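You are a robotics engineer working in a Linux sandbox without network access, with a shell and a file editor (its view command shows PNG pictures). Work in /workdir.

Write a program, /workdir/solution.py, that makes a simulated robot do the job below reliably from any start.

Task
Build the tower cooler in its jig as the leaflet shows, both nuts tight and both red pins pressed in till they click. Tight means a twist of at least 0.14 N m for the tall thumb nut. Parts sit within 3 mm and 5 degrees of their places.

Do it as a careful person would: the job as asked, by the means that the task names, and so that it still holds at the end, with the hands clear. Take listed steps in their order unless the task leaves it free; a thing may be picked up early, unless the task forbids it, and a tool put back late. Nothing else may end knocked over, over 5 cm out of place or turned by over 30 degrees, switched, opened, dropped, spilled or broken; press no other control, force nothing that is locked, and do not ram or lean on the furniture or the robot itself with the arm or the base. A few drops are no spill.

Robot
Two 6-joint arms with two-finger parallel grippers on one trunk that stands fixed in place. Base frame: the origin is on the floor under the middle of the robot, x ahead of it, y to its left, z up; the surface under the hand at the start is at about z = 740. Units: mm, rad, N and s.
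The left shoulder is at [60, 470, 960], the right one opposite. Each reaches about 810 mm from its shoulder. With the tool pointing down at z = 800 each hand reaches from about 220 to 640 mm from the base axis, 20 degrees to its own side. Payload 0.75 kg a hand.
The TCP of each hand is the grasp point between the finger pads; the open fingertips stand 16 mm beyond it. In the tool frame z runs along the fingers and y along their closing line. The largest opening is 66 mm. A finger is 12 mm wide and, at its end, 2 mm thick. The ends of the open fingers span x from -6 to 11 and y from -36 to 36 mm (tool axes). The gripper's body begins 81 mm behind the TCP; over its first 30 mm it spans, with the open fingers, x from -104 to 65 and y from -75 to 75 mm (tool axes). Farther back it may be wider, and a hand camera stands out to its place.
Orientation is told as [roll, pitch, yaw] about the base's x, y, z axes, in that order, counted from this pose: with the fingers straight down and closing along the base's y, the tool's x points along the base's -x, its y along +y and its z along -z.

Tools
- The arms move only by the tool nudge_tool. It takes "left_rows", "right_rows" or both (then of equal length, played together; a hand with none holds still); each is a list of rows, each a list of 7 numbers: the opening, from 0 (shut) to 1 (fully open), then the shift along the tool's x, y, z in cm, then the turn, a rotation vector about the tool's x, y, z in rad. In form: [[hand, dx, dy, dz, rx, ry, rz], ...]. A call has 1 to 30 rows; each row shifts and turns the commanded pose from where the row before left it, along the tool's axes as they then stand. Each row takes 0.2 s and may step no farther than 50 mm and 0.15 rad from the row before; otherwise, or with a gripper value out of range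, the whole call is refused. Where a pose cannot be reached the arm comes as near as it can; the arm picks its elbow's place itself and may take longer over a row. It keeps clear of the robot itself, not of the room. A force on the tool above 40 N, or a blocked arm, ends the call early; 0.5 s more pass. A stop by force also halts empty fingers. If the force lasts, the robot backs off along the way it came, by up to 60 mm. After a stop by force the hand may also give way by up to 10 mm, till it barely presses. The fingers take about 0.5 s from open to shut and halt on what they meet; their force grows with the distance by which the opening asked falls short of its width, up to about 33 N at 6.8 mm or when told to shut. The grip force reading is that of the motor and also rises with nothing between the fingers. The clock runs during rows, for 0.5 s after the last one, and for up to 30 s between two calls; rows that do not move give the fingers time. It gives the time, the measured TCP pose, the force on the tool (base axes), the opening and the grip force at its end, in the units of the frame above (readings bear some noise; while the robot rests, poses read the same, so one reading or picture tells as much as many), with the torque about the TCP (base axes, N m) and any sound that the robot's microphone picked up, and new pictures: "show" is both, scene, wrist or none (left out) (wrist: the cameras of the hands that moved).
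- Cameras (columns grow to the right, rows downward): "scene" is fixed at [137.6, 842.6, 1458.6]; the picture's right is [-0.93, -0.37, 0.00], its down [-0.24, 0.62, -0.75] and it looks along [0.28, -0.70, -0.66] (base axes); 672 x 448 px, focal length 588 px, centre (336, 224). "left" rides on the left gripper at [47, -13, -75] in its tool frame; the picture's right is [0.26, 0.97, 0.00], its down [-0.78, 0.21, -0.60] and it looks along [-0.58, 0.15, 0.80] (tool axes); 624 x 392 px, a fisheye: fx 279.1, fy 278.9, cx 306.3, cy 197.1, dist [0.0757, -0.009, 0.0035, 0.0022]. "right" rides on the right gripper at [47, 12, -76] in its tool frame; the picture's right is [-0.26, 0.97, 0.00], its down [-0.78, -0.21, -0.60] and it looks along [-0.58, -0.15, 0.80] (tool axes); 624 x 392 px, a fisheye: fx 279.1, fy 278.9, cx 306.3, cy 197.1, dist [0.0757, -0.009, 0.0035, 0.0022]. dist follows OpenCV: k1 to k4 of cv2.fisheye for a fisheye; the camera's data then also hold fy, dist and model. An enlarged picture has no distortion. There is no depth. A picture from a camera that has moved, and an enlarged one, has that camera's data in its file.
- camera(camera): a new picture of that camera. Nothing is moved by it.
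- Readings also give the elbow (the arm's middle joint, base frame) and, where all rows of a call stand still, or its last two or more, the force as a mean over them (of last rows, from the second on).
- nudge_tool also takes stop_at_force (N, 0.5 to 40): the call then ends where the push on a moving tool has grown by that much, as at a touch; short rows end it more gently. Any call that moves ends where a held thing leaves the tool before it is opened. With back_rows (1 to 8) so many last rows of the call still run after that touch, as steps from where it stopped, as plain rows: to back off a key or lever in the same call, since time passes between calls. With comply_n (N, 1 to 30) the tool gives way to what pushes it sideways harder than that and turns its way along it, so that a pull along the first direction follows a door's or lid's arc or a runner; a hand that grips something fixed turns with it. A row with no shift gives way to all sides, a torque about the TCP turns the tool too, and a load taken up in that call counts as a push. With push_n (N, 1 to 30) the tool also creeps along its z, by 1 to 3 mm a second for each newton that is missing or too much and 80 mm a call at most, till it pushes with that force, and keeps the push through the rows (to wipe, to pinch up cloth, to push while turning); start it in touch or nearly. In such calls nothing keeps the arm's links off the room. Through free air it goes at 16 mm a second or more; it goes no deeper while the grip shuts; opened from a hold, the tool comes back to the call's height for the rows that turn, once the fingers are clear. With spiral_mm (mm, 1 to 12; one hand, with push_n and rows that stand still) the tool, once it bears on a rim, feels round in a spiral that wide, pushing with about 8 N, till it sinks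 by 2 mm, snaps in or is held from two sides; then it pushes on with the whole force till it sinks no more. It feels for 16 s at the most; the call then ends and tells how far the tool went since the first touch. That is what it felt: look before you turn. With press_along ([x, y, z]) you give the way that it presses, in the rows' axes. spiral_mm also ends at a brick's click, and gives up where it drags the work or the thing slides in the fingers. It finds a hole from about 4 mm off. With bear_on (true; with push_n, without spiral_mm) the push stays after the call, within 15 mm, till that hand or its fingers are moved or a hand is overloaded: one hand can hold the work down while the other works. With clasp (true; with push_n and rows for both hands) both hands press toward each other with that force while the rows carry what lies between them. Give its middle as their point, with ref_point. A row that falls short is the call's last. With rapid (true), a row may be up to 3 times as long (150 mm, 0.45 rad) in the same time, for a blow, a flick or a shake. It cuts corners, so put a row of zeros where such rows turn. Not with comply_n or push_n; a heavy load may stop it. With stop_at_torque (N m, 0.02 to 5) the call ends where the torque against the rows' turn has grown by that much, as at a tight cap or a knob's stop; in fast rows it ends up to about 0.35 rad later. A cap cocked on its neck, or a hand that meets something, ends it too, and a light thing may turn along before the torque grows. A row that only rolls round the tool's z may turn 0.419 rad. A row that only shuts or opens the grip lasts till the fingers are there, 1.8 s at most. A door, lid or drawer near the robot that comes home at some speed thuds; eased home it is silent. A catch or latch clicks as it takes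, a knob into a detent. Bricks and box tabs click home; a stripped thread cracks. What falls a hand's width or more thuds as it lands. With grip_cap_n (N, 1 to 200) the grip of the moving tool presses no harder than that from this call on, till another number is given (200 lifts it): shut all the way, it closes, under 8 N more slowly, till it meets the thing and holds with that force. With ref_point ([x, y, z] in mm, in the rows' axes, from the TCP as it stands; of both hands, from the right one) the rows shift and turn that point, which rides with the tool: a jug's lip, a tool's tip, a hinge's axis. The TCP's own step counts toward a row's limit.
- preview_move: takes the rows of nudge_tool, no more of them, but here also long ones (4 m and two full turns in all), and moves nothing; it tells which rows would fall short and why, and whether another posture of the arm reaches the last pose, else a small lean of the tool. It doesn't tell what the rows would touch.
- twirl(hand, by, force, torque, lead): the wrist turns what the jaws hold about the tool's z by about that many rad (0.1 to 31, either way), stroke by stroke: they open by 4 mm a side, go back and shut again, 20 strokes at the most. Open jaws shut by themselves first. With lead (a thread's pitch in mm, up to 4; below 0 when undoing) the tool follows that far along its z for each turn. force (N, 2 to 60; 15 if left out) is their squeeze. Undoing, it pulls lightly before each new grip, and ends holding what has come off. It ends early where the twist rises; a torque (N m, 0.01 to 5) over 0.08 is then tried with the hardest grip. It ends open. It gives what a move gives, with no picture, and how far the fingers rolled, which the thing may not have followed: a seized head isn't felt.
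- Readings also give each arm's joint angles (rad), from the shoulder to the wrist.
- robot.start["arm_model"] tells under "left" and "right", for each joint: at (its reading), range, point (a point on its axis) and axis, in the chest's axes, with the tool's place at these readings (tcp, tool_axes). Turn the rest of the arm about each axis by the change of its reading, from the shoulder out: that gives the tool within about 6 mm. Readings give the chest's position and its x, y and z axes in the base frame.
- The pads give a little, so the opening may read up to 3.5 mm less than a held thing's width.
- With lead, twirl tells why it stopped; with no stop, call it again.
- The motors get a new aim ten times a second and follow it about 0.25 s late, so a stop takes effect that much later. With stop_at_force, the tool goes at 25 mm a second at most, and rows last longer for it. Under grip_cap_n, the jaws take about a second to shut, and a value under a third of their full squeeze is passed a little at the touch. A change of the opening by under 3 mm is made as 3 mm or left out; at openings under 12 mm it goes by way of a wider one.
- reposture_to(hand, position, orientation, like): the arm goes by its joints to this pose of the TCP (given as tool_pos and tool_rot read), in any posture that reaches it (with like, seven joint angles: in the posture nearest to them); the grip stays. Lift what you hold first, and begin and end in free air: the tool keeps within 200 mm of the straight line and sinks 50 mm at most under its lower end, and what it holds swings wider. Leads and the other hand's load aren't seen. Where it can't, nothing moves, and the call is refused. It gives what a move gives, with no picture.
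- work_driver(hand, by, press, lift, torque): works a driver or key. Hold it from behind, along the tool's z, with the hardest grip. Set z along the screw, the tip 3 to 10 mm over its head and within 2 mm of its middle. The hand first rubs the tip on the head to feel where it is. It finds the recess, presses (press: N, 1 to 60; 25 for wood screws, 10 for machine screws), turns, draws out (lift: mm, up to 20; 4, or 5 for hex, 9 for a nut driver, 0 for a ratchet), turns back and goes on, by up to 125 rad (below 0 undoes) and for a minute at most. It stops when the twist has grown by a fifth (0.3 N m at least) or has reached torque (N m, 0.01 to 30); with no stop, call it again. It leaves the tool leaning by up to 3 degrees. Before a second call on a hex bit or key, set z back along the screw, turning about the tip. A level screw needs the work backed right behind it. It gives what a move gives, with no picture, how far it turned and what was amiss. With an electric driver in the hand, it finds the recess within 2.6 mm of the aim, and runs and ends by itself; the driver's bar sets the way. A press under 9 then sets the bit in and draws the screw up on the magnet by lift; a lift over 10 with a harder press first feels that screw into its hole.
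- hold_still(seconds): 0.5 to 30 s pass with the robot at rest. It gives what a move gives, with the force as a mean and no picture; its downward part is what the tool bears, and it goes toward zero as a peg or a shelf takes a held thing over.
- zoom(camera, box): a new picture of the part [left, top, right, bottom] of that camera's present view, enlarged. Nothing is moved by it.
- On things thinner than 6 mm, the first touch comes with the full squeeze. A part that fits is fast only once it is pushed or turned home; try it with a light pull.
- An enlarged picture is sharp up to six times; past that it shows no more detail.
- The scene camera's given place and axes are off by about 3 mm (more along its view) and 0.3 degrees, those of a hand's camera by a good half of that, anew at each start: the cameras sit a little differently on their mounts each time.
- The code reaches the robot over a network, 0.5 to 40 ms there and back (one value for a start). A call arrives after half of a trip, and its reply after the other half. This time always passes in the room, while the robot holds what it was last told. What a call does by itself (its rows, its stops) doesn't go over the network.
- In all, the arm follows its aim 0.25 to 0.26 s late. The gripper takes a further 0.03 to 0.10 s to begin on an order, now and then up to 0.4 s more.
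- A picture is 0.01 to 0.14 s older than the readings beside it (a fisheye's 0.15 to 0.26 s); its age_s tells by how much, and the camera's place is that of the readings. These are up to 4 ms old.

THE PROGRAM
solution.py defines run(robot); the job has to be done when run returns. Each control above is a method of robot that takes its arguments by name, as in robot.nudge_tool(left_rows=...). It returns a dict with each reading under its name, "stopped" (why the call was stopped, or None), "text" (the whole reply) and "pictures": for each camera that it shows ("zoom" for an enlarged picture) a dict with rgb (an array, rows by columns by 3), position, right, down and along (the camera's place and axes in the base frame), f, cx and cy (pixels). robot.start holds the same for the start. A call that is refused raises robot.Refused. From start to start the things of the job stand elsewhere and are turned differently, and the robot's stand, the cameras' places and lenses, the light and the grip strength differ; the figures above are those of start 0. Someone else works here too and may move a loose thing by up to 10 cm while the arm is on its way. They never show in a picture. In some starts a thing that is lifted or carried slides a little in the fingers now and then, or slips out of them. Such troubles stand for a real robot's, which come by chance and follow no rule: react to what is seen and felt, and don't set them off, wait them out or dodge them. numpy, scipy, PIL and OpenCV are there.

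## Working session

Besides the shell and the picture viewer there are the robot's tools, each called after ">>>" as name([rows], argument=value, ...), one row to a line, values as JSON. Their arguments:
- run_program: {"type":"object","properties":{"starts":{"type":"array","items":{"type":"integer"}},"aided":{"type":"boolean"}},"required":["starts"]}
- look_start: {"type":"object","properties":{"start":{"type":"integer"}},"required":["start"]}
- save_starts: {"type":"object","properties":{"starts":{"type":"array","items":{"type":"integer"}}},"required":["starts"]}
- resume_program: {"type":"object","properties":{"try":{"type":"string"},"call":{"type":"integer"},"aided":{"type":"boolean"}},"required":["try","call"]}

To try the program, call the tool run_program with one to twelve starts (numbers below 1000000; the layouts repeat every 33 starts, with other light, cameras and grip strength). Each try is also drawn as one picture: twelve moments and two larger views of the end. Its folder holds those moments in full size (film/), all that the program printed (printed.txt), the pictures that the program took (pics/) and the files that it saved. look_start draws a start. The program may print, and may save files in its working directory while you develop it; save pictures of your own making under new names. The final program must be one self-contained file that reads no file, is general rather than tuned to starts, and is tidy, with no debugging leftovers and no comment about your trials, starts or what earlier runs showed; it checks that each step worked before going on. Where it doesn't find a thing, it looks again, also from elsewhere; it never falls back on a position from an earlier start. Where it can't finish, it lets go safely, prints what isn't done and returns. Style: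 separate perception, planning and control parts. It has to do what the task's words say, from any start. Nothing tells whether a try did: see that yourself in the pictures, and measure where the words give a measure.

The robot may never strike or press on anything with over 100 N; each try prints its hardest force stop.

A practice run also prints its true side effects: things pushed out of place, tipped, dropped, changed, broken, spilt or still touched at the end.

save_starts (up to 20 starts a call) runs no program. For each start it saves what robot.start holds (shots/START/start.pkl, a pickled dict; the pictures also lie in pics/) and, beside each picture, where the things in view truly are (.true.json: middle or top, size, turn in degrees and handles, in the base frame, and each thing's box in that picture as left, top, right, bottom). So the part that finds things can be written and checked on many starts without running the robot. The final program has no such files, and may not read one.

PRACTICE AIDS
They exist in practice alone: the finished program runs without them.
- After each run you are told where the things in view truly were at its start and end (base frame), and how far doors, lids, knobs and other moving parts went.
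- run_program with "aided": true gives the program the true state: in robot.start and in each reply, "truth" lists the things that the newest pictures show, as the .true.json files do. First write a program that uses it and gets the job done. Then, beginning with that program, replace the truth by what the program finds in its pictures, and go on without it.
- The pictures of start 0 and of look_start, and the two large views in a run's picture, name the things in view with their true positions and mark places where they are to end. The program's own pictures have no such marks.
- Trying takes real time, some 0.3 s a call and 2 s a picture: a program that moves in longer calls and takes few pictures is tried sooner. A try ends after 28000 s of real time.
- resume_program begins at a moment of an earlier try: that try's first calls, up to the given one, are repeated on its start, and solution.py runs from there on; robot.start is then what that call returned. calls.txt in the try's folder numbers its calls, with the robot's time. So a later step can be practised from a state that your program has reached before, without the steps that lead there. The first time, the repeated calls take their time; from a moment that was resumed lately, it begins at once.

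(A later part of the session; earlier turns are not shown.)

```bash
cd /workdir; cat src/i_job.py
```

```text
# =====================================================================================
# Control: the job
# =====================================================================================

TIGHT = 0.24


class Job:
    def __init__(self, robot):
        self.robot, self.world = robot, World(robot.start)
        self.arms = [Arm(robot, self.world, hand) for hand in self.world.hands]
        self.scout = Scout(self.world, self.arms)
        self.planner = Planner(self.world, self.scout.table)
        self.to_do, self.built = leaflet_steps(), []

    # ------------------------------------------------------------------ seeing

    def see_jig(self, view):
        """Fit the jig together with all that is built in it."""
        whole = Shape().add(JIG.shape, pose())
        for thing in self.built:
            whole.add(thing.shape, thing.T)
        fit = self.world.observe(view, self.jig, 0.3, shape=whole.done(1000), apart=self.built)
        debug("jig fit", round(fit.score, 2), fit.samples, self.jig.T[:3, 3])
        return fit.score >= 0.3

    def see_load(self, view, thing):
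        """Fit the held part, which may have slid in the fingers."""
        world = self.world
        world.loosen(thing, self.play(thing, (0.7, 0.1, 0.7), (0.4, 1.5, 0.4)))
        before = thing.T
        fit = world.match(view, thing)
        if fit.score < 0.5:
            world.loosen(thing, self.play(thing, (3, 0.3, 3), (1, 9, 2)))
            pad = shift(z=FINGER_TIP - 5)
            starts = [inv(view.hand.mount.T) @ pad @ pose(rot_y(rad(a))) @ inv(pad) @ thing.T for a in range(-24, 25, 4)]
            fit = max([fit, world.match(view, thing)] + [world.match(view, thing, start=T) for T in starts], key=lambda f: f.score)
        if fit.score > 0.3:
            world.accept(view, thing, fit)
        debug("load fit", round(fit.score, 2), fit.samples, show(gap(inv(before), inv(thing.T))))
        return fit.score > 0.3

    @staticmethod
    def play(thing, shift_mm, turn_deg):
        """The covariance of a held part from its play about the pads, told in the tool's axes."""
        axes = adjoint(inv(thing.T) @ shift(z=FINGER_TIP - 5))
        return axes @ spread(np.array(shift_mm), np.array(turn_deg)) @ axes.T

    # ------------------------------------------------------------------ taking

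    def pick(self, arm, thing, grip):
        world, hand, chain = self.world, arm.hand, arm.chain
        room = Room(world, [thing])
        gap_mm = next((g for g in (8, 6.5) if room.clearance(chain, chain.joints(thing.where() @ grip.T), grip.width + 2 * g) > 3), 5)
        arm.opening = FULL_OPENING if grip.width < 20 and thing.parent is None and room.clearance(
            chain, chain.joints(thing.where() @ grip.T @ shift(z=-Planner.BACK_OFF)), FULL_OPENING) > 7 else min(grip.width + 2 * gap_mm, FULL_OPENING)
        arm.travel(Room(world), chain.joints(thing.where() @ grip.T @ shift(z=-Planner.BACK_OFF)))
        view = arm.look(thing.middle(), thing.shape.radius + 22)
        if thing.parent is None:
            world.loosen(thing, on_table(thing.T, 2.5, 6 if thing.kind.round else 2.5, 0))
        else:
            world.observe(view, thing.parent)
        before = thing.where()
        fit = world.observe(view, thing)
        debug("pick fit", thing.kind, round(fit.score, 2), fit.samples, show(gap(before, thing.where())))
        debug_view(world, view, "pick")
        if fit.score < 0.35:
            raise Misplaced(thing)
        T = thing.where() @ grip.T
        arm.opening = min(grip.width + 2 * gap_mm, FULL_OPENING)
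        arm.line(T @ shift(z=-28))
        free = arm.ease(T @ shift(z=-20))
        for back in (12, 5, 0):
            if arm.ease(T @ shift(z=-back)) > free + 4.5:
                break
        slid = gap(T, hand.where()) * (1, 0, 1, 0, 1, 0)
        arm.set_opening(0)
        debug("gripped", hand.width, arm.reply[arm.name + "_grasp_force"], show(gap(T, hand.where())))
        if not -5 < hand.width - grip.width < 3:
            arm.set_opening(grip.width + 2 * gap_mm if hand.width < grip.width else FULL_OPENING)
            arm.line(T @ shift(z=-Planner.BACK_OFF))
            raise Misplaced(thing)
        lift = 45 if thing.parent else 20
        thing.T = inv(grip.T @ step(slid))
        world.put(thing, thing.T, self.play(thing, (1.5, 0.8, 1.5), (1.5, 3, 2)), hand)
        arm.line(shift(z=lift) @ T, 60)

    # ------------------------------------------------------------------ putting

    def hold_for(self, holds):
        """The best of the part's twin poses for the grip it is held in, or None."""
        while np.isfinite(holds.cost).any():
            place = int(holds.best()[:, 0].argmin())
            if holds.confirm(place, 0):
                return holds.parts[place, holds.choice(place, 0)[2]]
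        return None

    def release(self, arm, thing, W, doubt, parent=None, rise=30.0):
        arm.set_opening(arm.hand.width + 2 * Planner.RELEASE_GAP + 2)
        self.world.put(thing, W, doubt, parent)
        arm.line(shift(z=rise) @ arm.hand.where(), 80, rest=1)

    def lay_down(self, arm, thing, poses):
        """Put the held part on the table, at the best of these poses."""
        world, hand = self.world, arm.hand
        self.see_load(arm.look(thing.middle(), thing.shape.radius + 20), thing)
        W = self.hold_for(self.planner.laying(Room(world), hand, thing.kind, poses, [Grip(inv(thing.T), hand.width, 0)]))
        if W is None:
            raise Mishap(f"the {thing.kind} cannot be put down as it is held")
        T = W @ inv(thing.T)
        arm.travel(Room(world), arm.chain.joints(shift(z=25) @ T), 0)
        free = arm.ease(shift(z=15) @ T)
        for height in (7, 1, -3, -6):
            if arm.ease(shift(z=height) @ T, height > 0) > free + 2:
                break
        W = shift(*(thing.where() - W)[:2, 3]) @ W
        self.release(arm, thing, W, on_table(W, 2, 3))

    def line_up(self, arm, thing, seat):
        """Bring the held part over its seat and measure both; gives the seat's twin that it faces."""
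        world, hand, chain = self.world, arm.hand, arm.chain
        W = self.hold_for(self.planner.seating(Room(world), hand, seat, self.jig.T @ seat.T, [Grip(inv(thing.T), hand.width, 0)]))
        if W is None:
            raise Mishap(f"the {thing.kind} cannot be seated as it is held")
        target = inv(self.jig.T) @ W
        T = self.jig.T @ shift(seat.aside, 0, seat.entry + 28) @ target @ inv(thing.T)
        if thing.kind in PLATES:
            peek = shift(*(-40 * unit(T[:3, 0] * (1, 1, 0)))) @ T
            T = peek if np.isfinite(chain.strain(peek)) else T
        arm.travel(Room(world), chain.joints(T))
        self.measure(arm, thing, seat)
        return target

    def measure(self, arm, thing, seat):
        mouth = carry(self.jig.T @ seat.T, (0, 0, seat.entry / 2))
        view = arm.look((thing.middle() + mouth) / 2, max(thing.shape.radius + 15, 60))
        seen = self.see_load(view, thing), self.see_jig(view)
        debug_view(self.world, view, "over")
        return all(seen)

    def insert(self, arm, thing, seat, target, aside=(0.0, 0.0)):
        """Lower the held part into its seat till it meets something or may be let go; gives its height."""
        def tool(height, x=0.0, y=0.0, yaw=0.0):
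            return self.jig.T @ shift(x + aside[0], y + aside[1], height) @ target @ pose(rot_z(yaw)) @ inv(thing.T)

        def offset():
            found = (inv(self.jig.T) @ thing.where())[:3, 3] - target[:3, 3] - (*aside, 0)
            debug("  at", found, np.degrees(gap(self.jig.T @ target, thing.where())[3:]), arm.force(), arm.hand.width)
            return found

        chain, room = arm.chain, Room(self.world)
        lowest = next((h for h in np.arange(0, seat.short, 2.0)
                       if room.clearance(chain, chain.joints(tool(h)), arm.hand.width + 8, 3) > 1.5), seat.short)
        arm.line(tool(seat.entry + 23), 80)
        free = [arm.ease(tool(seat.entry + 17)), arm.ease(tool(seat.entry + 12))]
        self.measure(arm, thing, seat)
        free.append(arm.ease(tool(seat.entry + 8)))
        for aim in seat.entry + np.array([5, 4, 3.2, 2.4, 1.6]):
            free.append(arm.ease(tool(aim)))
            now = offset()
            if norm(now[:2]) < 0.9 or now[2] < seat.entry + 1.2:
                break
        now, free, rubs, push = now[2], np.median(free), 0, 0.0
        while aim > -9 and now > lowest + (2.2 if push > 2.5 else 1 if lowest else -5):
            aim -= min(4.5 if now > seat.entry - 6 or now < 16 else 8, max(now - lowest, 3))
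            push = arm.ease(tool(aim), push < 1.5) - free
            now = offset()[2]
            if push > 3 and now > lowest + 2.2 or now - aim > 12:
                before, turn = now, np.linspace(0, 4 * np.pi, 13)
                if rubs < 2:
                    rubs += 1
                    size = np.abs(np.sin(turn / 4)) ** 0.5 * (1 + rubs)
                    arm.press([tool(now, r * np.cos(a), r * np.sin(a), rad(0.5 * r) * np.sin(1.5 * a)) for a, r in zip(turn, size)],
                              [np.array([0.2 * r * np.cos(a), 0.2 * r * np.sin(a), -2.0 - rubs]) for a, r in zip(turn, size)])
                    debug("rubbed", rubs)
                    now, push = offset()[2], arm.force()[2] - free
                    aim = now - max(push, 1.5)
                if now > before - 1 and rubs == 2:
                    break
        return now - lowest

    def seat_part(self, arm, thing, seat):
        target = self.line_up(arm, thing, seat)
        for _ in range(3):
            if -3 < self.insert(arm, thing, seat, target) < min(3.5, 0.45 * seat.entry):
                break
            arm.line(self.jig.T @ shift(z=seat.entry + 30) @ target @ inv(thing.T), 60)
        else:
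            raise Mishap(f"the {thing.kind} would not go into its seat")
        self.measure(arm, thing, seat)
        debug("before release", show(gap(self.jig.T @ target, thing.where())))
        self.release(arm, thing, target, spread(0.6, 1.0), self.jig, 35)
        view = arm.look(thing.middle(), max(thing.shape.radius + 20, 70))
        self.see_jig(view)
        fit = self.world.observe(view, thing)
        debug("seated fit", round(fit.score, 2), fit.samples, show(gap(target, thing.T)))
        debug_view(self.world, view, "seated")
        self.built.append(thing)

    # ------------------------------------------------------------------ fastening

    def wring(self, arm, T, span):
        """Turn the nut at T by strokes; once it bears, by short ones in the hardest grip. Gives the last twist."""
        wide, turned, twist, short_strokes = NUT_HEAD + 6, 0.0, 0.0, 0
        arm.poise(T)
        for dry in range(8):
            arm.roll(wide, (-1) ** dry * min(span / 2, rad(20)))
            if arm.centre(T) < 1.5 and dry > 1:
                break
        while twist < TIGHT and turned < 11 * 2 * np.pi and short_strokes < 14:
            bearing = twist > 0.1 or (short_strokes and twist > 0.07)
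            stroke, short_strokes = (min(span, rad(14)), short_strokes + 1) if bearing else (span, 0)
            arm.roll(wide, -stroke / 2)
            arm.centre(T)
            parts = int(np.ceil(stroke / rad(31)))
            for part in range(1, parts + 1):
                twist = arm.roll(0.0 if bearing else NUT_HEAD - 4.5, stroke * (part / parts - 0.5))
                turned += stroke / parts
                debug("wrung", round(turned / 6.283, 2), round(twist, 3), arm.hand.width, arm.reply[arm.name + "_grasp_force"], arm.force())
                if arm.hand.width < NUT_HEAD - 4:
                    raise Mishap("the fingers have missed the nut")
                if twist > 0.1:
                    break
        arm.roll(wide, 0.0)
        return twist

    def screw_down(self, nut, seat):
        world, jig = self.world, self.jig
        hand, tools = best_stroke(world, nut, (jig.T @ seat.home)[:3, 3])
        if hand is None:
            raise Stuck("there is no room to turn a nut")
        span = rad(5) * (len(tools) - 1)
        middle, span = inv(jig.T) @ tools[0] @ pose(rot_z(span / 2)), min(span, rad(120))
        debug("screw", hand.name, np.degrees(span), np.degrees(lean_of(middle)))
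        arm = self.scout.call(hand)
        arm.opening = NUT_HEAD + 6
        arm.travel(Room(world), arm.chain.joints(jig.T @ middle @ shift(z=-38)))
        view = arm.look(nut.middle(), 60)
        self.see_jig(view)
        debug_view(world, view, "screw")
        for back in (26, 18, 11, 6, 2, 0):
            arm.ease(jig.T @ middle @ shift(z=-back), back < 18)
        twist = self.wring(arm, jig.T @ middle, span)
        arm.line(hand.where() @ shift(z=-35), 60)
        arm.line(shift(z=10) @ hand.where(), 60, rest=1)
        world.put(nut, seat.home, spread((0.3, 0.3, 3), 0.5), jig)
        view = arm.look(nut.middle(), 60)
        self.see_jig(view)
        fit = world.observe(view, nut)
        debug("screwed fit", round(fit.score, 2), fit.samples, show(gap(seat.home, nut.T)))
        debug_view(world, view, "screwed")
        if twist < TIGHT:
            raise Mishap("a nut has not become tight")

    def press_home(self, pin, seat):
        """Push the pin down with the shut fingers, harder and harder, till it clicks."""
        world, jig = self.world, self.jig
        top = carry(jig.T @ seat.T, (0, 0, PIN_HEIGHT))
        hand, T = best_poke(world, pin, top)
        if hand is None:
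            raise Stuck("a pin is out of reach")
        arm, at = self.scout.call(hand), inv(jig.T) @ T
        debug("poke", hand.name, np.degrees(lean_of(T)))
        arm.opening = 30.0
        arm.travel(Room(world), arm.chain.joints(shift(z=30) @ T))
        view = arm.look(pin.middle(), 60)
        self.see_jig(view)
        debug_view(world, view, "poke")
        arm.opening = 0.0
        free = [arm.ease(shift(z=height) @ jig.T @ at, height < 14) for height in (20, 14, 9, 5)]
        for height in (2, -1, -4):
            if arm.ease(shift(z=height) @ jig.T @ at, height > 0) > np.median(free) + 2.5:
                break
        for push in (8, 14, 20, 26, 31):
            T = jig.T @ at
            T[2, 3] = hand.where()[2, 3]
            reply = arm.press([T] * 3, [-push * UP] * 3)
            debug("pushed", push, (hand.where() - jig.T @ at)[:3, 3], arm.force(), reply["text"][:60], "click" in reply["text"])
            if "click" in reply["text"]:
                break
        arm.line(shift(z=35) @ jig.T @ at, 60)
        arm.set_opening(30)
        world.put(pin, seat.home, spread((0.3, 0.3, 3), 0.5), jig)
        view = arm.look(pin.middle(), 60)
        self.see_jig(view)
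        fit = world.observe(view, pin)
        debug("pressed fit", round(fit.score, 2), fit.samples, show(gap(seat.home, pin.T)))
        debug_view(world, view, "pressed")

    # ------------------------------------------------------------------ steps

    def loose(self, kind):
        return [thing for thing in self.world.all(kind) if thing not in self.built]

    def choose(self, seat):
        """The part, the move, and whether that move leads straight to the seat."""
        things = self.loose(seat.kind)
        options = [(thing, *self.planner.moves(thing, seat, self.jig.T @ seat.T)) for thing in things]
        direct = min(((move.cost, k) for k, (_, move, _) in enumerate(options) if move), default=(np.inf, 0))
        if direct[0] > 9:
            for thing, _, by_relay in options:
                move = by_relay()
                if move and move.cost + 3 < direct[0]:
                    return thing, move, False
        if not np.isfinite(direct[0]):
            raise Stuck(f"the {seat.kind} is out of reach")
        return *options[direct[1]][:2], True

    def fetch(self, seat):
        """Get a part for the seat into a grip in which it can be seated."""
        for _ in range(10):
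            try:
                self.scout.seek(seat.kind, len([thing for thing in self.built if thing.kind is seat.kind]) + 1)
                thing, move, direct = self.choose(seat)
                debug("MOVE", thing.kind, thing.middle(), move.hand.name, "direct" if direct else "relay", round(move.cost, 1), "lean", np.degrees(lean_of(thing.where() @ move.grip.T)).round(), np.degrees(lean_of(move.grip.T)).round())
                arm = self.scout.call(move.hand)
                self.pick(arm, thing, move.grip)
                if direct:
                    return arm, thing
                self.lay_down(arm, thing, [move.target])
            except Misplaced as trouble:
                thing = trouble.args[0]
                print(f"the {thing.kind} is not where it was")
                self.world.forget(thing)
                self.scout.seek(thing.kind, len(self.world.all(thing.kind)) + 1, thing.middle() * (1, 1, 0) + (0, 0, TABLE), True)
        raise Stuck(f"the {seat.kind} could not be taken")

    def fit_part(self, seat):
        self.seat_part(*self.fetch(seat), seat)
        if seat.kind is NUT:
            self.screw_down(self.built[-1], seat)
        if seat.kind is PIN:
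            self.press_home(self.built[-1], seat)

    def build(self):
        self.scout.survey()
        self.jig = self.world.all(JIG)[0]
        while self.to_do:
            self.fit_part(self.to_do[0])
            self.to_do.pop(0)


class Misplaced(Mishap):
    """A thing is not where it was thought to be."""
```

```bash
cd /workdir; cat src/a_geometry.py src/b_parts.py
```

```text
import itertools

import cv2
import numpy as np
from scipy.spatial import ConvexHull
from scipy.spatial.transform import Rotation

cv2.setNumThreads(1)

# =====================================================================================
# Geometry (mm, rad; a pose is a 4 x 4 matrix)
# =====================================================================================

TABLE = 740.0
UP = np.array([0.0, 0.0, 1.0])
rad = np.radians


def rot_x(a):
    c, s = np.cos(a), np.sin(a)
    return np.array([[1.0, 0, 0], [0, c, -s], [0, s, c]])


def rot_y(a):
    c, s = np.cos(a), np.sin(a)
    return np.array([[c, 0, s], [0, 1.0, 0], [-s, 0, c]])


def rot_z(a):
    c, s = np.cos(a), np.sin(a)
    return np.array([[c, -s, 0], [s, c, 0], [0, 0, 1.0]])


def rot_vec(v):
    return cv2.Rodrigues(np.asarray(v, float))[0]


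def vec_of(R):
    return Rotation.from_matrix(R).as_rotvec()


def pose(R=None, p=(0, 0, 0)):
    T = np.eye(4)
    if R is not None:
        T[:3, :3] = R
    T[:3, 3] = p
    return T


def shift(x=0.0, y=0.0, z=0.0):
    return pose(None, (x, y, z))


def inv(T):
    return pose(T[:3, :3].T, -T[:3, :3].T @ T[:3, 3])


def carry(T, points):
    return np.asarray(points) @ T[:3, :3].T + T[:3, 3]


def step(v):
    """The pose of a small step: a shift and a rotation vector."""
    return pose(rot_vec(v[3:]), v[:3])


def gap(A, B):
    """The step, in A's axes, that leads from A to B."""
    D = inv(A) @ B
    return np.r_[D[:3, 3], vec_of(D[:3, :3])]


def blend(A, B, t):
    return A @ step(gap(A, B) * t)


def skew(v):
    return np.array([[0, -v[2], v[1]], [v[2], 0, -v[0]], [-v[1], v[0], 0]])


def adjoint(T):
    """Turns a step told in T's own axes into one told in the axes that T is given in."""
    R = T[:3, :3]
    return np.block([[R, skew(T[:3, 3]) @ R], [np.zeros((3, 3)), R]])


def norm(v):
    return float(np.sqrt(np.dot(v, v)))


def unit(v):
    return np.asarray(v, float) / (np.linalg.norm(v, axis=-1, keepdims=True) + 1e-12)


def wrap(a):
    return (a + np.pi) % (2 * np.pi) - np.pi


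def across(axis):
    """Two unit vectors at right angles to the axis and to each other."""
    u = unit(np.cross(axis, (1.0, 0, 0) if abs(axis[0]) < 0.9 else (0, 1.0, 0)))
    return u, np.cross(axis, u)


def spread(shift_mm, turn_deg):
    """The covariance of a step with these standard deviations."""
    return np.diag(np.r_[np.ones(3) * shift_mm, rad(np.ones(3) * turn_deg)] ** 2)


def patch(a, b, c, pitch):
    """Points on a triangle, no farther apart than the pitch."""
    a, b, c = min(((a, b, c), (b, c, a), (c, a, b)), key=lambda t: norm(t[2] - t[1]))
    along, over = (np.linspace(0, 1, int(length / pitch) + 2) for length in (max(norm(b - a), norm(c - a)), norm(c - b)))
    return (a + along[:, None, None] * (b - a + over[:, None] * (c - b))).reshape(-1, 3)


class Shape:
    """A rigid body: convex solids that hide and block, and the outlines that a camera sees."""

    FACES = 14

    def __init__(self):
        self.hulls, self.lines, self.rods = [], [], []

    def hull(self, points):
        self.hulls.append(np.asarray(points, float))
        return self

    def line(self, *points):
        self.lines += [(a, b) for a, b in zip(points, points[1:])]
        return self

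    def prism(self, outline, axis, lo, hi, open_below=False, drawn=True):
        """A convex outline pushed along an axis; open_below leaves out its lowest edges."""
        a, b = (np.insert(np.array(outline, float), axis, v, axis=1) for v in (lo, hi))
        floor = min(a[:, 2].min(), b[:, 2].min())
        for p, q in zip(np.r_[a, b, a], np.r_[np.roll(a, 1, 0), np.roll(b, 1, 0), b]):
            if drawn and not (open_below and max(p[2], q[2]) < floor + 1e-6):
                self.line(p, q)
        return self.hull(np.r_[a, b])

    def box(self, x, y, z, **how):
        """Each extent is a pair of limits, or a half width about the middle."""
        x, y, z = ((-v, v) if np.isscalar(v) else v for v in (x, y, z))
        return self.prism([(x[0], y[0]), (x[1], y[0]), (x[1], y[1]), (x[0], y[1])], 2, *z, **how)

    def ring(self, centre, radius, axis=(0, 0, 1.0), sides=16):
        u, v = across(unit(axis))
        a = np.linspace(0, 2 * np.pi, sides + 1)[:, None]
        radius = radius / np.cos(np.pi / sides)
        return self.line(*(np.array(centre) + radius * (np.cos(a) * u + np.sin(a) * v)))

    def rod(self, a, b, radius, end_radius=None):
        """A cylinder or cone, whose outline depends on the view."""
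        a, b = np.array(a, float), np.array(b, float)
        end_radius = radius if end_radius is None else end_radius
        self.rods.append(np.r_[a, b, radius, end_radius])
        u, v = across(unit(b - a))
        t = np.linspace(0, 2 * np.pi, 12, endpoint=False)[:, None]
        ring = np.cos(t) * u + np.sin(t) * v
        return self.hull(np.r_[a + radius * ring, b + end_radius * ring])

    def add(self, other, T):
        """Take over another shape's solids and outlines, placed at T."""
        self.hulls += [carry(T, h) for h in other.hulls]
        self.lines += [(carry(T, a), carry(T, b)) for a, b in other.lines]
        self.rods += [np.r_[carry(T, r[:3]), carry(T, r[3:6]), r[6:]] for r in other.rods]
        return self

    def done(self, pitch=3.5):
        """Work out the face planes, the bounds and a cloud of points on the surface."""
        self.segments = np.array(self.lines, float).reshape(-1, 2, 3)
        self.planes = np.tile([0, 0, 0, -1e4], (len(self.hulls), self.FACES, 1)).astype(float)
        cloud = []
        for planes, corners in zip(self.planes, self.hulls):
            hull = ConvexHull(corners)
            faces = hull.equations[np.unique(hull.equations.round(2) + 0.0, axis=0, return_index=True)[1]]
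            planes[:len(faces)] = faces[:self.FACES]
            cloud += [patch(*triangle, 0.8 * pitch) for triangle in corners[hull.simplices]]
        cloud = np.concatenate(self.hulls + cloud)
        self.cloud = cloud[np.unique((cloud / pitch).round() @ (1, 1e3, 1e6), return_index=True)[1]]
        self.corners = np.concatenate(self.hulls)
        self.lows = np.array([h.min(0) for h in self.hulls])
        self.highs = np.array([h.max(0) for h in self.hulls])
        self.middle = (self.lows.min(0) + self.highs.max(0)) / 2
        self.radius = float(np.linalg.norm(self.corners - self.middle, axis=1).max())
        return self

    def outline(self, eye):
        """All straight pieces of edges and of the rods' contours, seen from the eye."""
        if not self.rods:
            return self.segments
        rods = np.array(self.rods)
        a, b = rods[:, :3], rods[:, 3:6]
        axis = unit(b - a)
        to_eye = eye - a - axis * ((eye - a) * axis).sum(1, keepdims=True)
        away = np.linalg.norm(to_eye, axis=1, keepdims=True) + 1e-9
        taper = (rods[:, 7:] - rods[:, 6:7]) / np.linalg.norm(b - a, axis=1, keepdims=True)
        c = np.clip((rods[:, 6:7] + taper * ((eye - a) * axis).sum(1, keepdims=True)) / away, -1, 1)
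        sides = [(c * to_eye + s * np.sqrt(1 - c * c) * np.cross(axis, to_eye)) / away for s in (1, -1)]
        pieces = [np.stack([a + rods[:, 6:7] * n, b + rods[:, 7:] * n], 1) for n in sides]
        return np.concatenate([self.segments, *pieces])

    def hides(self, eye, points, margin=-0.2):
        """Which of the points the solids, grown by the margin, hide from the eye."""
        hidden = np.zeros(len(points), bool)
        rays = points - eye
        rays[np.abs(rays) < 1e-6] = 1e-6
        t0 = (self.lows[:, None] - margin - eye) / rays
        t1 = (self.highs[:, None] + margin - eye) / rays
        enter, leave = np.minimum(t0, t1).max(2), np.maximum(t0, t1).min(2)
        solid, ray = np.nonzero((enter < leave) & (enter < 1) & (leave > 0))
        if len(ray):
            planes = self.planes[solid]
            height = planes[..., :3] @ eye + planes[..., 3] - margin
            slope = np.einsum("ijk,ik->ij", planes[..., :3], rays[ray])
            slope[np.abs(slope) < 1e-9] = 1e-9
            t = -height / slope
            enter = np.where(slope < 0, t, 0).max(1)
            leave = np.where(slope > 0, t, 1).min(1)
            hidden[ray[np.maximum(enter, 0) < np.minimum(leave, 1)]] = True
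        return hidden

    def distance(self, points, limit):
        """About the least distance of the points from the solids, up to the limit."""
        points = points[((points > self.lows.min(0) - limit) & (points < self.highs.max(0) + limit)).all(1)]
        near = ((points > self.lows[:, None] - limit) & (points < self.highs[:, None] + limit)).all(2)
        solid, point = np.nonzero(near)
        if not len(point):
            return limit
        planes = self.planes[solid]
        heights = np.einsum("ijk,ik->ij", planes[..., :3], points[point]) + planes[..., 3]
        boxed = np.maximum(self.lows[solid] - points[point], points[point] - self.highs[solid])
        outside = np.where(boxed.max(1) > 0, np.linalg.norm(np.maximum(boxed, 0), axis=1), -np.inf)
        return min(limit, float(np.maximum(heights.max(1), outside).min()))


# =====================================================================================
# The things of the job: their shapes, where they can be gripped and where they belong
# =====================================================================================

def twice(half):
    return Shape().add(half, pose()).add(half, pose(rot_z(np.pi)))


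def comb(shape, slots, half_slot, half_length, y, z, bevel=(0.0, 0.0)):
    """Teeth along x, with slots between them whose mouths are bevelled."""
    sides = [-half_length, *(x + s * half_slot for x in slots for s in (-1, 1)), half_length]
    for a, b in zip(sides[::2], sides[1::2]):
        left = [(a + bevel[0], z[1]), (a, z[1] - bevel[1])] if a > -half_length and bevel[0] else [(a, z[1])]
        right = [(b, z[1] - bevel[1]), (b - bevel[0], z[1])] if b < half_length and bevel[0] else [(b, z[1])]
        shape.prism([(a, z[0]), (b, z[0]), *right, *left], 1, *y)
    return shape


PIPE_PLACES = (-16.0, 0.0, 16.0)
RACK_PLACES = (-37.0, 0.0, 37.0)
LEG, STUD, PEG, PIPE_LENGTH = 32.0, 56.0, 17.0, 109.0
PACK_HEIGHT, JIG_FLOOR, JIG_TOP = 8.65, 6.3, 46.7


def jig_shape():
    half = Shape().prism([(66.2, JIG_FLOOR), (76.1, JIG_FLOOR), (76.1, 15.5), (69, 15.5), (66.2, 8)], 1, -16, 16)
    half.prism([(35.5, JIG_FLOOR), (42.1, JIG_FLOOR), (42.1, JIG_TOP), (37.1, JIG_TOP), (35.5, 42.3)], 0, -27, 27)
    comb(half, PIPE_PLACES, 3.25, 27, (20.5, 35.5), (JIG_FLOOR, JIG_TOP), (1.7, 2.9))
    return twice(half.box(11.6, (55, 76.7), (0, 2), open_below=True)).box(80, 55.1, (1.2, JIG_FLOOR - 0.1))


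def rack_shape():
    half = comb(Shape().box(46.8, (35.6, 42), (4, 35.7)), RACK_PLACES, 4.0, 46.8, (20.5, 35.6), (4, 35.7))
    return twice(half.box(11.6, (45, 66.7), (0, 1.3), open_below=True)).box(49.8, 45, (0, 4))


def block_shape():
    half = Shape().box(11.6, (38.8, 60.5), (0, 1.3), open_below=True).ring((0, 21.4, 15.5), 3.0)
    return twice(half).box(12.5, 38.8, (0, 15.5))


def leaflet_shape():
    """The origin is the middle of the board's foot; it leans back along x."""
    board = Shape().box((0, 3), 215, (0, 380))
    return Shape().add(board, pose(rot_y(rad(28.5)))).box((0, 200), 215, (0, 3), drawn=False)


def base_shape():
    half = Shape().box((25.3, 66), 11.6, (0, 3.5)).rod((STUD, 0, 3.5), (STUD, 0, 30), 2.75).ring((STUD, 0, 31), 2.1)
    for y in (20, -20):
        half.line((0, y, 0), (25.3, y, 0), (25.3, y, 9.2))
    block = twice(half).box(25.3, 20, (0, 9.2), drawn=False)
    return comb(block, PIPE_PLACES, 3.1, 25.3, (-20, 20), (9.2, 14.2), (1.0, 2.8))


def pipe_shape():
    bend = [(0, LEG - 11.2 * (1 - np.sin(a)), 14.2 - 11.2 * np.cos(a)) for a in np.linspace(0, np.pi / 2, 4)]
    half, path = Shape(), [(0, 0, 3), *bend, (0, LEG, 101.2)]
    for a, b in zip(path, path[1:]):
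        half.rod(a, b, 2.85)
    return twice(half.rod(path[-1], (0, LEG, PIPE_LENGTH), 2.85, 0.8))


def bridge_shape():
    half = Shape().box((46, 66), 11.9, (0, 10.6)).ring((STUD, 0, 15.5), 3.55)
    return twice(half).box(66, 14.8, (10.6, 15.5)).box(20.9, 14, (15.5, 35.7))


def nut_shape():
    shape = Shape().rod((0, 0, 0), (0, 0, 19.3), 6.8).rod((0, 0, 20), (0, 0, 32.3), 10.8)
    for z, radius in ((0, 6.8), (0, 3.2), (20, 10.8), (32.3, 10.8), (33, 3.2)):
        shape.ring((0, 0, z), radius)
    return shape


def plate_shape(height, hole):
    shape = Shape().box(25, 45, (0, height))
    for x, y in itertools.product(PIPE_PLACES, (-LEG, LEG)):
        shape.ring((x, y, height), hole)
    return shape


def cover_shape():
    half = Shape().ring((PEG, 0, 8), 2.85)
    for y in (-15, 15):
        half.rod((PEG, y, 8), (PEG, y, 13), 2.45).rod((PEG, y, 13), (PEG, y, 16), 2.45, 1.0)
    return plate_shape(8.0, 3.55).add(twice(half), pose())


def fan_shape():
    """The lip points along -x."""
    shape = Shape().box(7.4, 30, (0, 60.3)).box((-25.9, 7.4), 22.3, (60.6, 63.7)).box((0.5, 7.4), 14, (63.7, 81.5))
    for y in (-15.1, 0, 15.1):
        shape.ring((-16.5, y, 63.7), 2.9)
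    return shape.ring((-7.4, 0, 30), 28.2, (1, 0, 0), 32).ring((7.4, 0, 30), 28.2, (1, 0, 0), 32)


def pin_shape():
    shape = Shape().rod((0, 0, 0), (0, 0, 2.7), 0.9, 2.25).rod((0, 0, 2.7), (0, 0, 9.5), 2.25)
    shape.rod((0, 0, 9.5), (0, 0, 20.6), 6.95).rod((0, 0, 20.6), (0, 0, 22.6), 6.95, 5.45)
    return shape.ring((0, 0, 9.5), 6.95).ring((0, 0, 22.6), 5.45)


FINGER_TIP, FULL_OPENING = 16.0, 66.0
CAMERA_PLACES = ((47.0, 12.5, -75.5), (47.0, -12.5, -75.5))


def finger_shape():
    """The finger on the tool's +y side, shut: solids between cross sections (z, x limits, y limits)."""
    sections = [(FINGER_TIP, (-5.3, 5.3), (0, 2)), (-30, (-20, 17.5), (3.3, 22.3)), (-45, (-25, 28), (4.5, 24.7)),
                (-58, (-26, 25), (5.5, 25.3)), (-58.1, (-20, 20), (6, 25.3)), (-72, (-20, 20), (6.5, 25.3))]
    corners = [[(x, y, z) for x in xs for y in ys] for z, xs, ys in sections]
    return Shape().hull(corners[0] + corners[1]).hull(sum(corners[1:4], [])).hull(corners[4] + corners[5])


def palm_shape():
    """The rest of the gripper: rail, camera, bracket and wrist."""
    shape = Shape().box(20, 75, (-96, -73)).box((-27, 33), 75, (-102, -96)).box((20, 42), 18, (-92, -80))
    shape.box((41, 66), 24, (-93, -70)).box((-106, 0), 24, (-150, -98))
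    return shape.rod((0, 0, -100), (0, 0, -135), 30).rod((0, 0, -135), (0, 0, -235), 42)


FINGERS = [finger_shape().done(), Shape().add(finger_shape(), np.diag([1.0, -1, 1, 1])).done()]
PALM = palm_shape().done()
FOREARM = Shape().rod((0, 0, 0), (0, 0, 300), 40).done()


def fingers_at(opening):
    return [(finger, shift(y=side * opening / 2)) for finger, side in zip(FINGERS, (1, -1))]


class Grip:
    """The tool's pose in a part's axes, the width between the pads, and how little it is liked."""

    def __init__(self, T, width, cost):
        self.T, self.width, self.cost = T, width, cost


def grips(spot, closing, width, leans, bite=0.0, cost=0.0, down=(0, 0, -1.0)):
    """Grips that lean by these degrees about the closing line.

    The fingertips end `bite` beyond the spot; without one, their lower corners are level with it."""
    found, closing, down = [], np.array(closing, float), np.array(down, float)
    for lean in rad(np.array(leans, float)):
        z = rot_vec(closing * lean) @ down
        tip = spot + (bite * z if bite else -5.5 * abs(np.sin(lean)) * down)
        for y in (closing, -closing):
            found.append(Grip(pose(np.c_[np.cross(y, z), y, z], tip - FINGER_TIP * z), width, cost))
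    return found


class Kind:
    """`turns` counts the turns about z that leave the shape as it was; `rests` are its poses on a table, the usual one first."""

    def __init__(self, name, shape, count=1, turns=2, rests=(pose(),), holds=(), pitch=3.5):
        self.name, self.shape, self.count = name, shape.done(pitch), count
        self.rests = [shift(z=-carry(rest, self.shape.corners)[:, 2].min()) @ rest for rest in rests]
        self.twins = np.array([pose(rot_z(2 * np.pi * k / turns)) for k in range(turns)])
        self.round = turns > 2
        self.foot = self.shape.cloud[self.shape.cloud[:, 2] < 12][::3]
        self.grips = [Grip(grip.T, grip.width, grip.cost + self.blindness(grip)) for grip in holds]

    def blindness(self, grip):
        """How badly the hand's camera sees the held part: its foot hidden by the fingers, or a round one end on."""
        hidden = [np.any([finger.hides(carry(inv(U), eye), carry(inv(grip.T @ U), self.foot), 1.0)
                          for finger, U in fingers_at(grip.width)], axis=0) for eye in CAMERA_PLACES]
        aside = np.arccos(abs(unit(carry(grip.T, CAMERA_PLACES[0]) - self.shape.middle)[2]))
        return 8 * np.mean(hidden) ** 2 + 12 * self.round * np.exp(-(aside / rad(32)) ** 2)

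    def __repr__(self):
        return self.name


UPRIGHT, LYING, ON_SIDE, OVERTURNED = pose(), pose(rot_y(rad(90))), pose(rot_x(rad(90))), pose(rot_x(np.pi))
X_LINE, Y_LINE, Z_LINE = np.eye(3)
LEANS = (0, -7, 7, -14, 14, -21, 21, -28, 28, -35, 35, -42, 42)
PLATE_GRIPS = [g for y in (0, -12, 12) for g in grips((0, y, 1.2), X_LINE, 50, LEANS, cost=abs(y) / 8)]

NUT_HEAD, PIN_HEIGHT, FAN_HOLE = 22.0, 22.6, shift(-16.5, 0, 60.6)

JIG = Kind("jig", jig_shape())
RACK = Kind("pipe rack", rack_shape())
BLOCK = Kind("pin block", block_shape())
LEAFLET = Kind("leaflet", leaflet_shape(), turns=1, pitch=12)
BASE = Kind("base", base_shape(), rests=(UPRIGHT, ON_SIDE), holds=[
    *(g for y in (0, -6, 6, -11, 11) for g in grips((0, y, 5.5), X_LINE, 50.6, LEANS, cost=abs(y) / 8)),
    *grips((0, 0, 2), Y_LINE, 40, LEANS, cost=1)])
PIPE = Kind("heat pipe", pipe_shape(), 3, rests=(LYING,), holds=(
    grips((0, LEG, 90), Y_LINE, 6, (*LEANS, -49, 49), bite=10)
    + [g for z in (85, 70) for g in grips((0, LEG, z), Y_LINE, 6, (-60, -52, -45, 45, 52, 60), 0.3, 4.0)]))
BRIDGE = Kind("bridge", bridge_shape(), rests=(UPRIGHT, ON_SIDE, OVERTURNED), holds=[
    *(g for z in (22, 27) for g in grips((0, 0, z), X_LINE, 42, LEANS, cost=(z - 22) / 8)),
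    *grips((0, 0, 26), X_LINE, 42, (-135, -120, -90, 90, 120, 135), 6, 2), *grips((0, 0, 22), Y_LINE, 28, LEANS, cost=1)])
NUT = Kind("thumb nut", nut_shape(), 2, 24, (LYING, UPRIGHT, OVERTURNED), holds=(
    grips((0, 0, 26.5), Y_LINE, NUT_HEAD, range(0, 136, 5), bite=5) + grips((0, 0, 30), Y_LINE, NUT_HEAD, range(10, 35, 3), 3.5, 1.0)
    + grips((0, 0, 16.5), Z_LINE, 33, [0], 4, 1.0, X_LINE)))
COPPER_PACK = Kind("copper pack", plate_shape(8.4, 3.35), 2, holds=PLATE_GRIPS)
ALUMINIUM_PACK = Kind("aluminium pack", plate_shape(8.4, 3.35), 5, holds=PLATE_GRIPS)
COVER = Kind("cover", cover_shape(), holds=PLATE_GRIPS)
FAN = Kind("fan", fan_shape(), 2, 1, (UPRIGHT, LYING, pose(rot_y(rad(-73))), ON_SIDE, inv(ON_SIDE)), (
    grips((4, 0, 66.5), X_LINE, 7, LEANS) + grips((4, 0, 66.5), Y_LINE, 28, LEANS, cost=1)
    + grips((4, 0, 73), Y_LINE, 28, (-60, -50, 50, 60), 0.3, 3)))
PIN = Kind("red pin", pin_shape(), 2, 24, (LYING, OVERTURNED), grips((0, 0, 16), Y_LINE, 14, range(0, 136, 5), bite=2.5), 2.5)
FIXTURES = (JIG, RACK, BLOCK, LEAFLET)
PLATES = (COPPER_PACK, ALUMINIUM_PACK, COVER)
PARTS = (BASE, PIPE, BRIDGE, NUT, *PLATES, FAN, PIN)


class Seat:
    """Where a part is brought to in the jig (T), and where it ends (home).

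    It first meets its `guide` `entry` above T, and may be let go `short` above T, to slide down. A nut
    or pin then has `travel` to go. A fan comes from `aside`, with its foot tilted away from the fins."""

    def __init__(self, kind, guide, x, z, entry, short=0.0, travel=0.0, yaw=0.0, aside=0.0):
        self.kind, self.guide, self.entry, self.short, self.travel, self.aside = kind, guide, entry, short, travel, aside
        self.home = pose(rot_z(yaw), (x, 0, z))
        self.T = shift(z=travel) @ self.home
        if kind is FAN:
            self.T = self.home @ FAN_HOLE @ pose(rot_y(rad(-3))) @ inv(FAN_HOLE)


def leaflet_steps():
    """The seats in the leaflet's order."""
    base, pipes, bridge, packs = 7.4, 16.6, 12.0, 47.5
    tips, cover = pipes + PIPE_LENGTH, packs + 7 * PACK_HEIGHT
    plates = [COPPER_PACK] * 2 + [ALUMINIUM_PACK] * 5 + [COVER]
    return [Seat(BASE, None, 0, base, JIG_TOP - base, 6),
            *(Seat(PIPE, None, x, pipes, JIG_TOP - pipes, 6) for x in PIPE_PLACES[::-1]),
            Seat(BRIDGE, BASE, 0, bridge, 26.5, 14),
            *(Seat(NUT, BASE, x, bridge + 15, 5.5, travel=6) for x in (-STUD, STUD)),
            *(Seat(kind, PIPE, 0, z, tips - z, min(20, cover - z)) for kind, z in zip(plates, packs + PACK_HEIGHT * np.arange(8))),
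            *(Seat(FAN, COVER, side * (PEG - FAN_HOLE[0, 3]), cover + 8 - FAN_HOLE[2, 3], 8, yaw=yaw, aside=side * 5)
              for side, yaw in ((1, 0), (-1, np.pi))),
            *(Seat(PIN, COVER, side * PEG, cover + 1.6, 6.5, travel=3) for side in (1, -1))]
```

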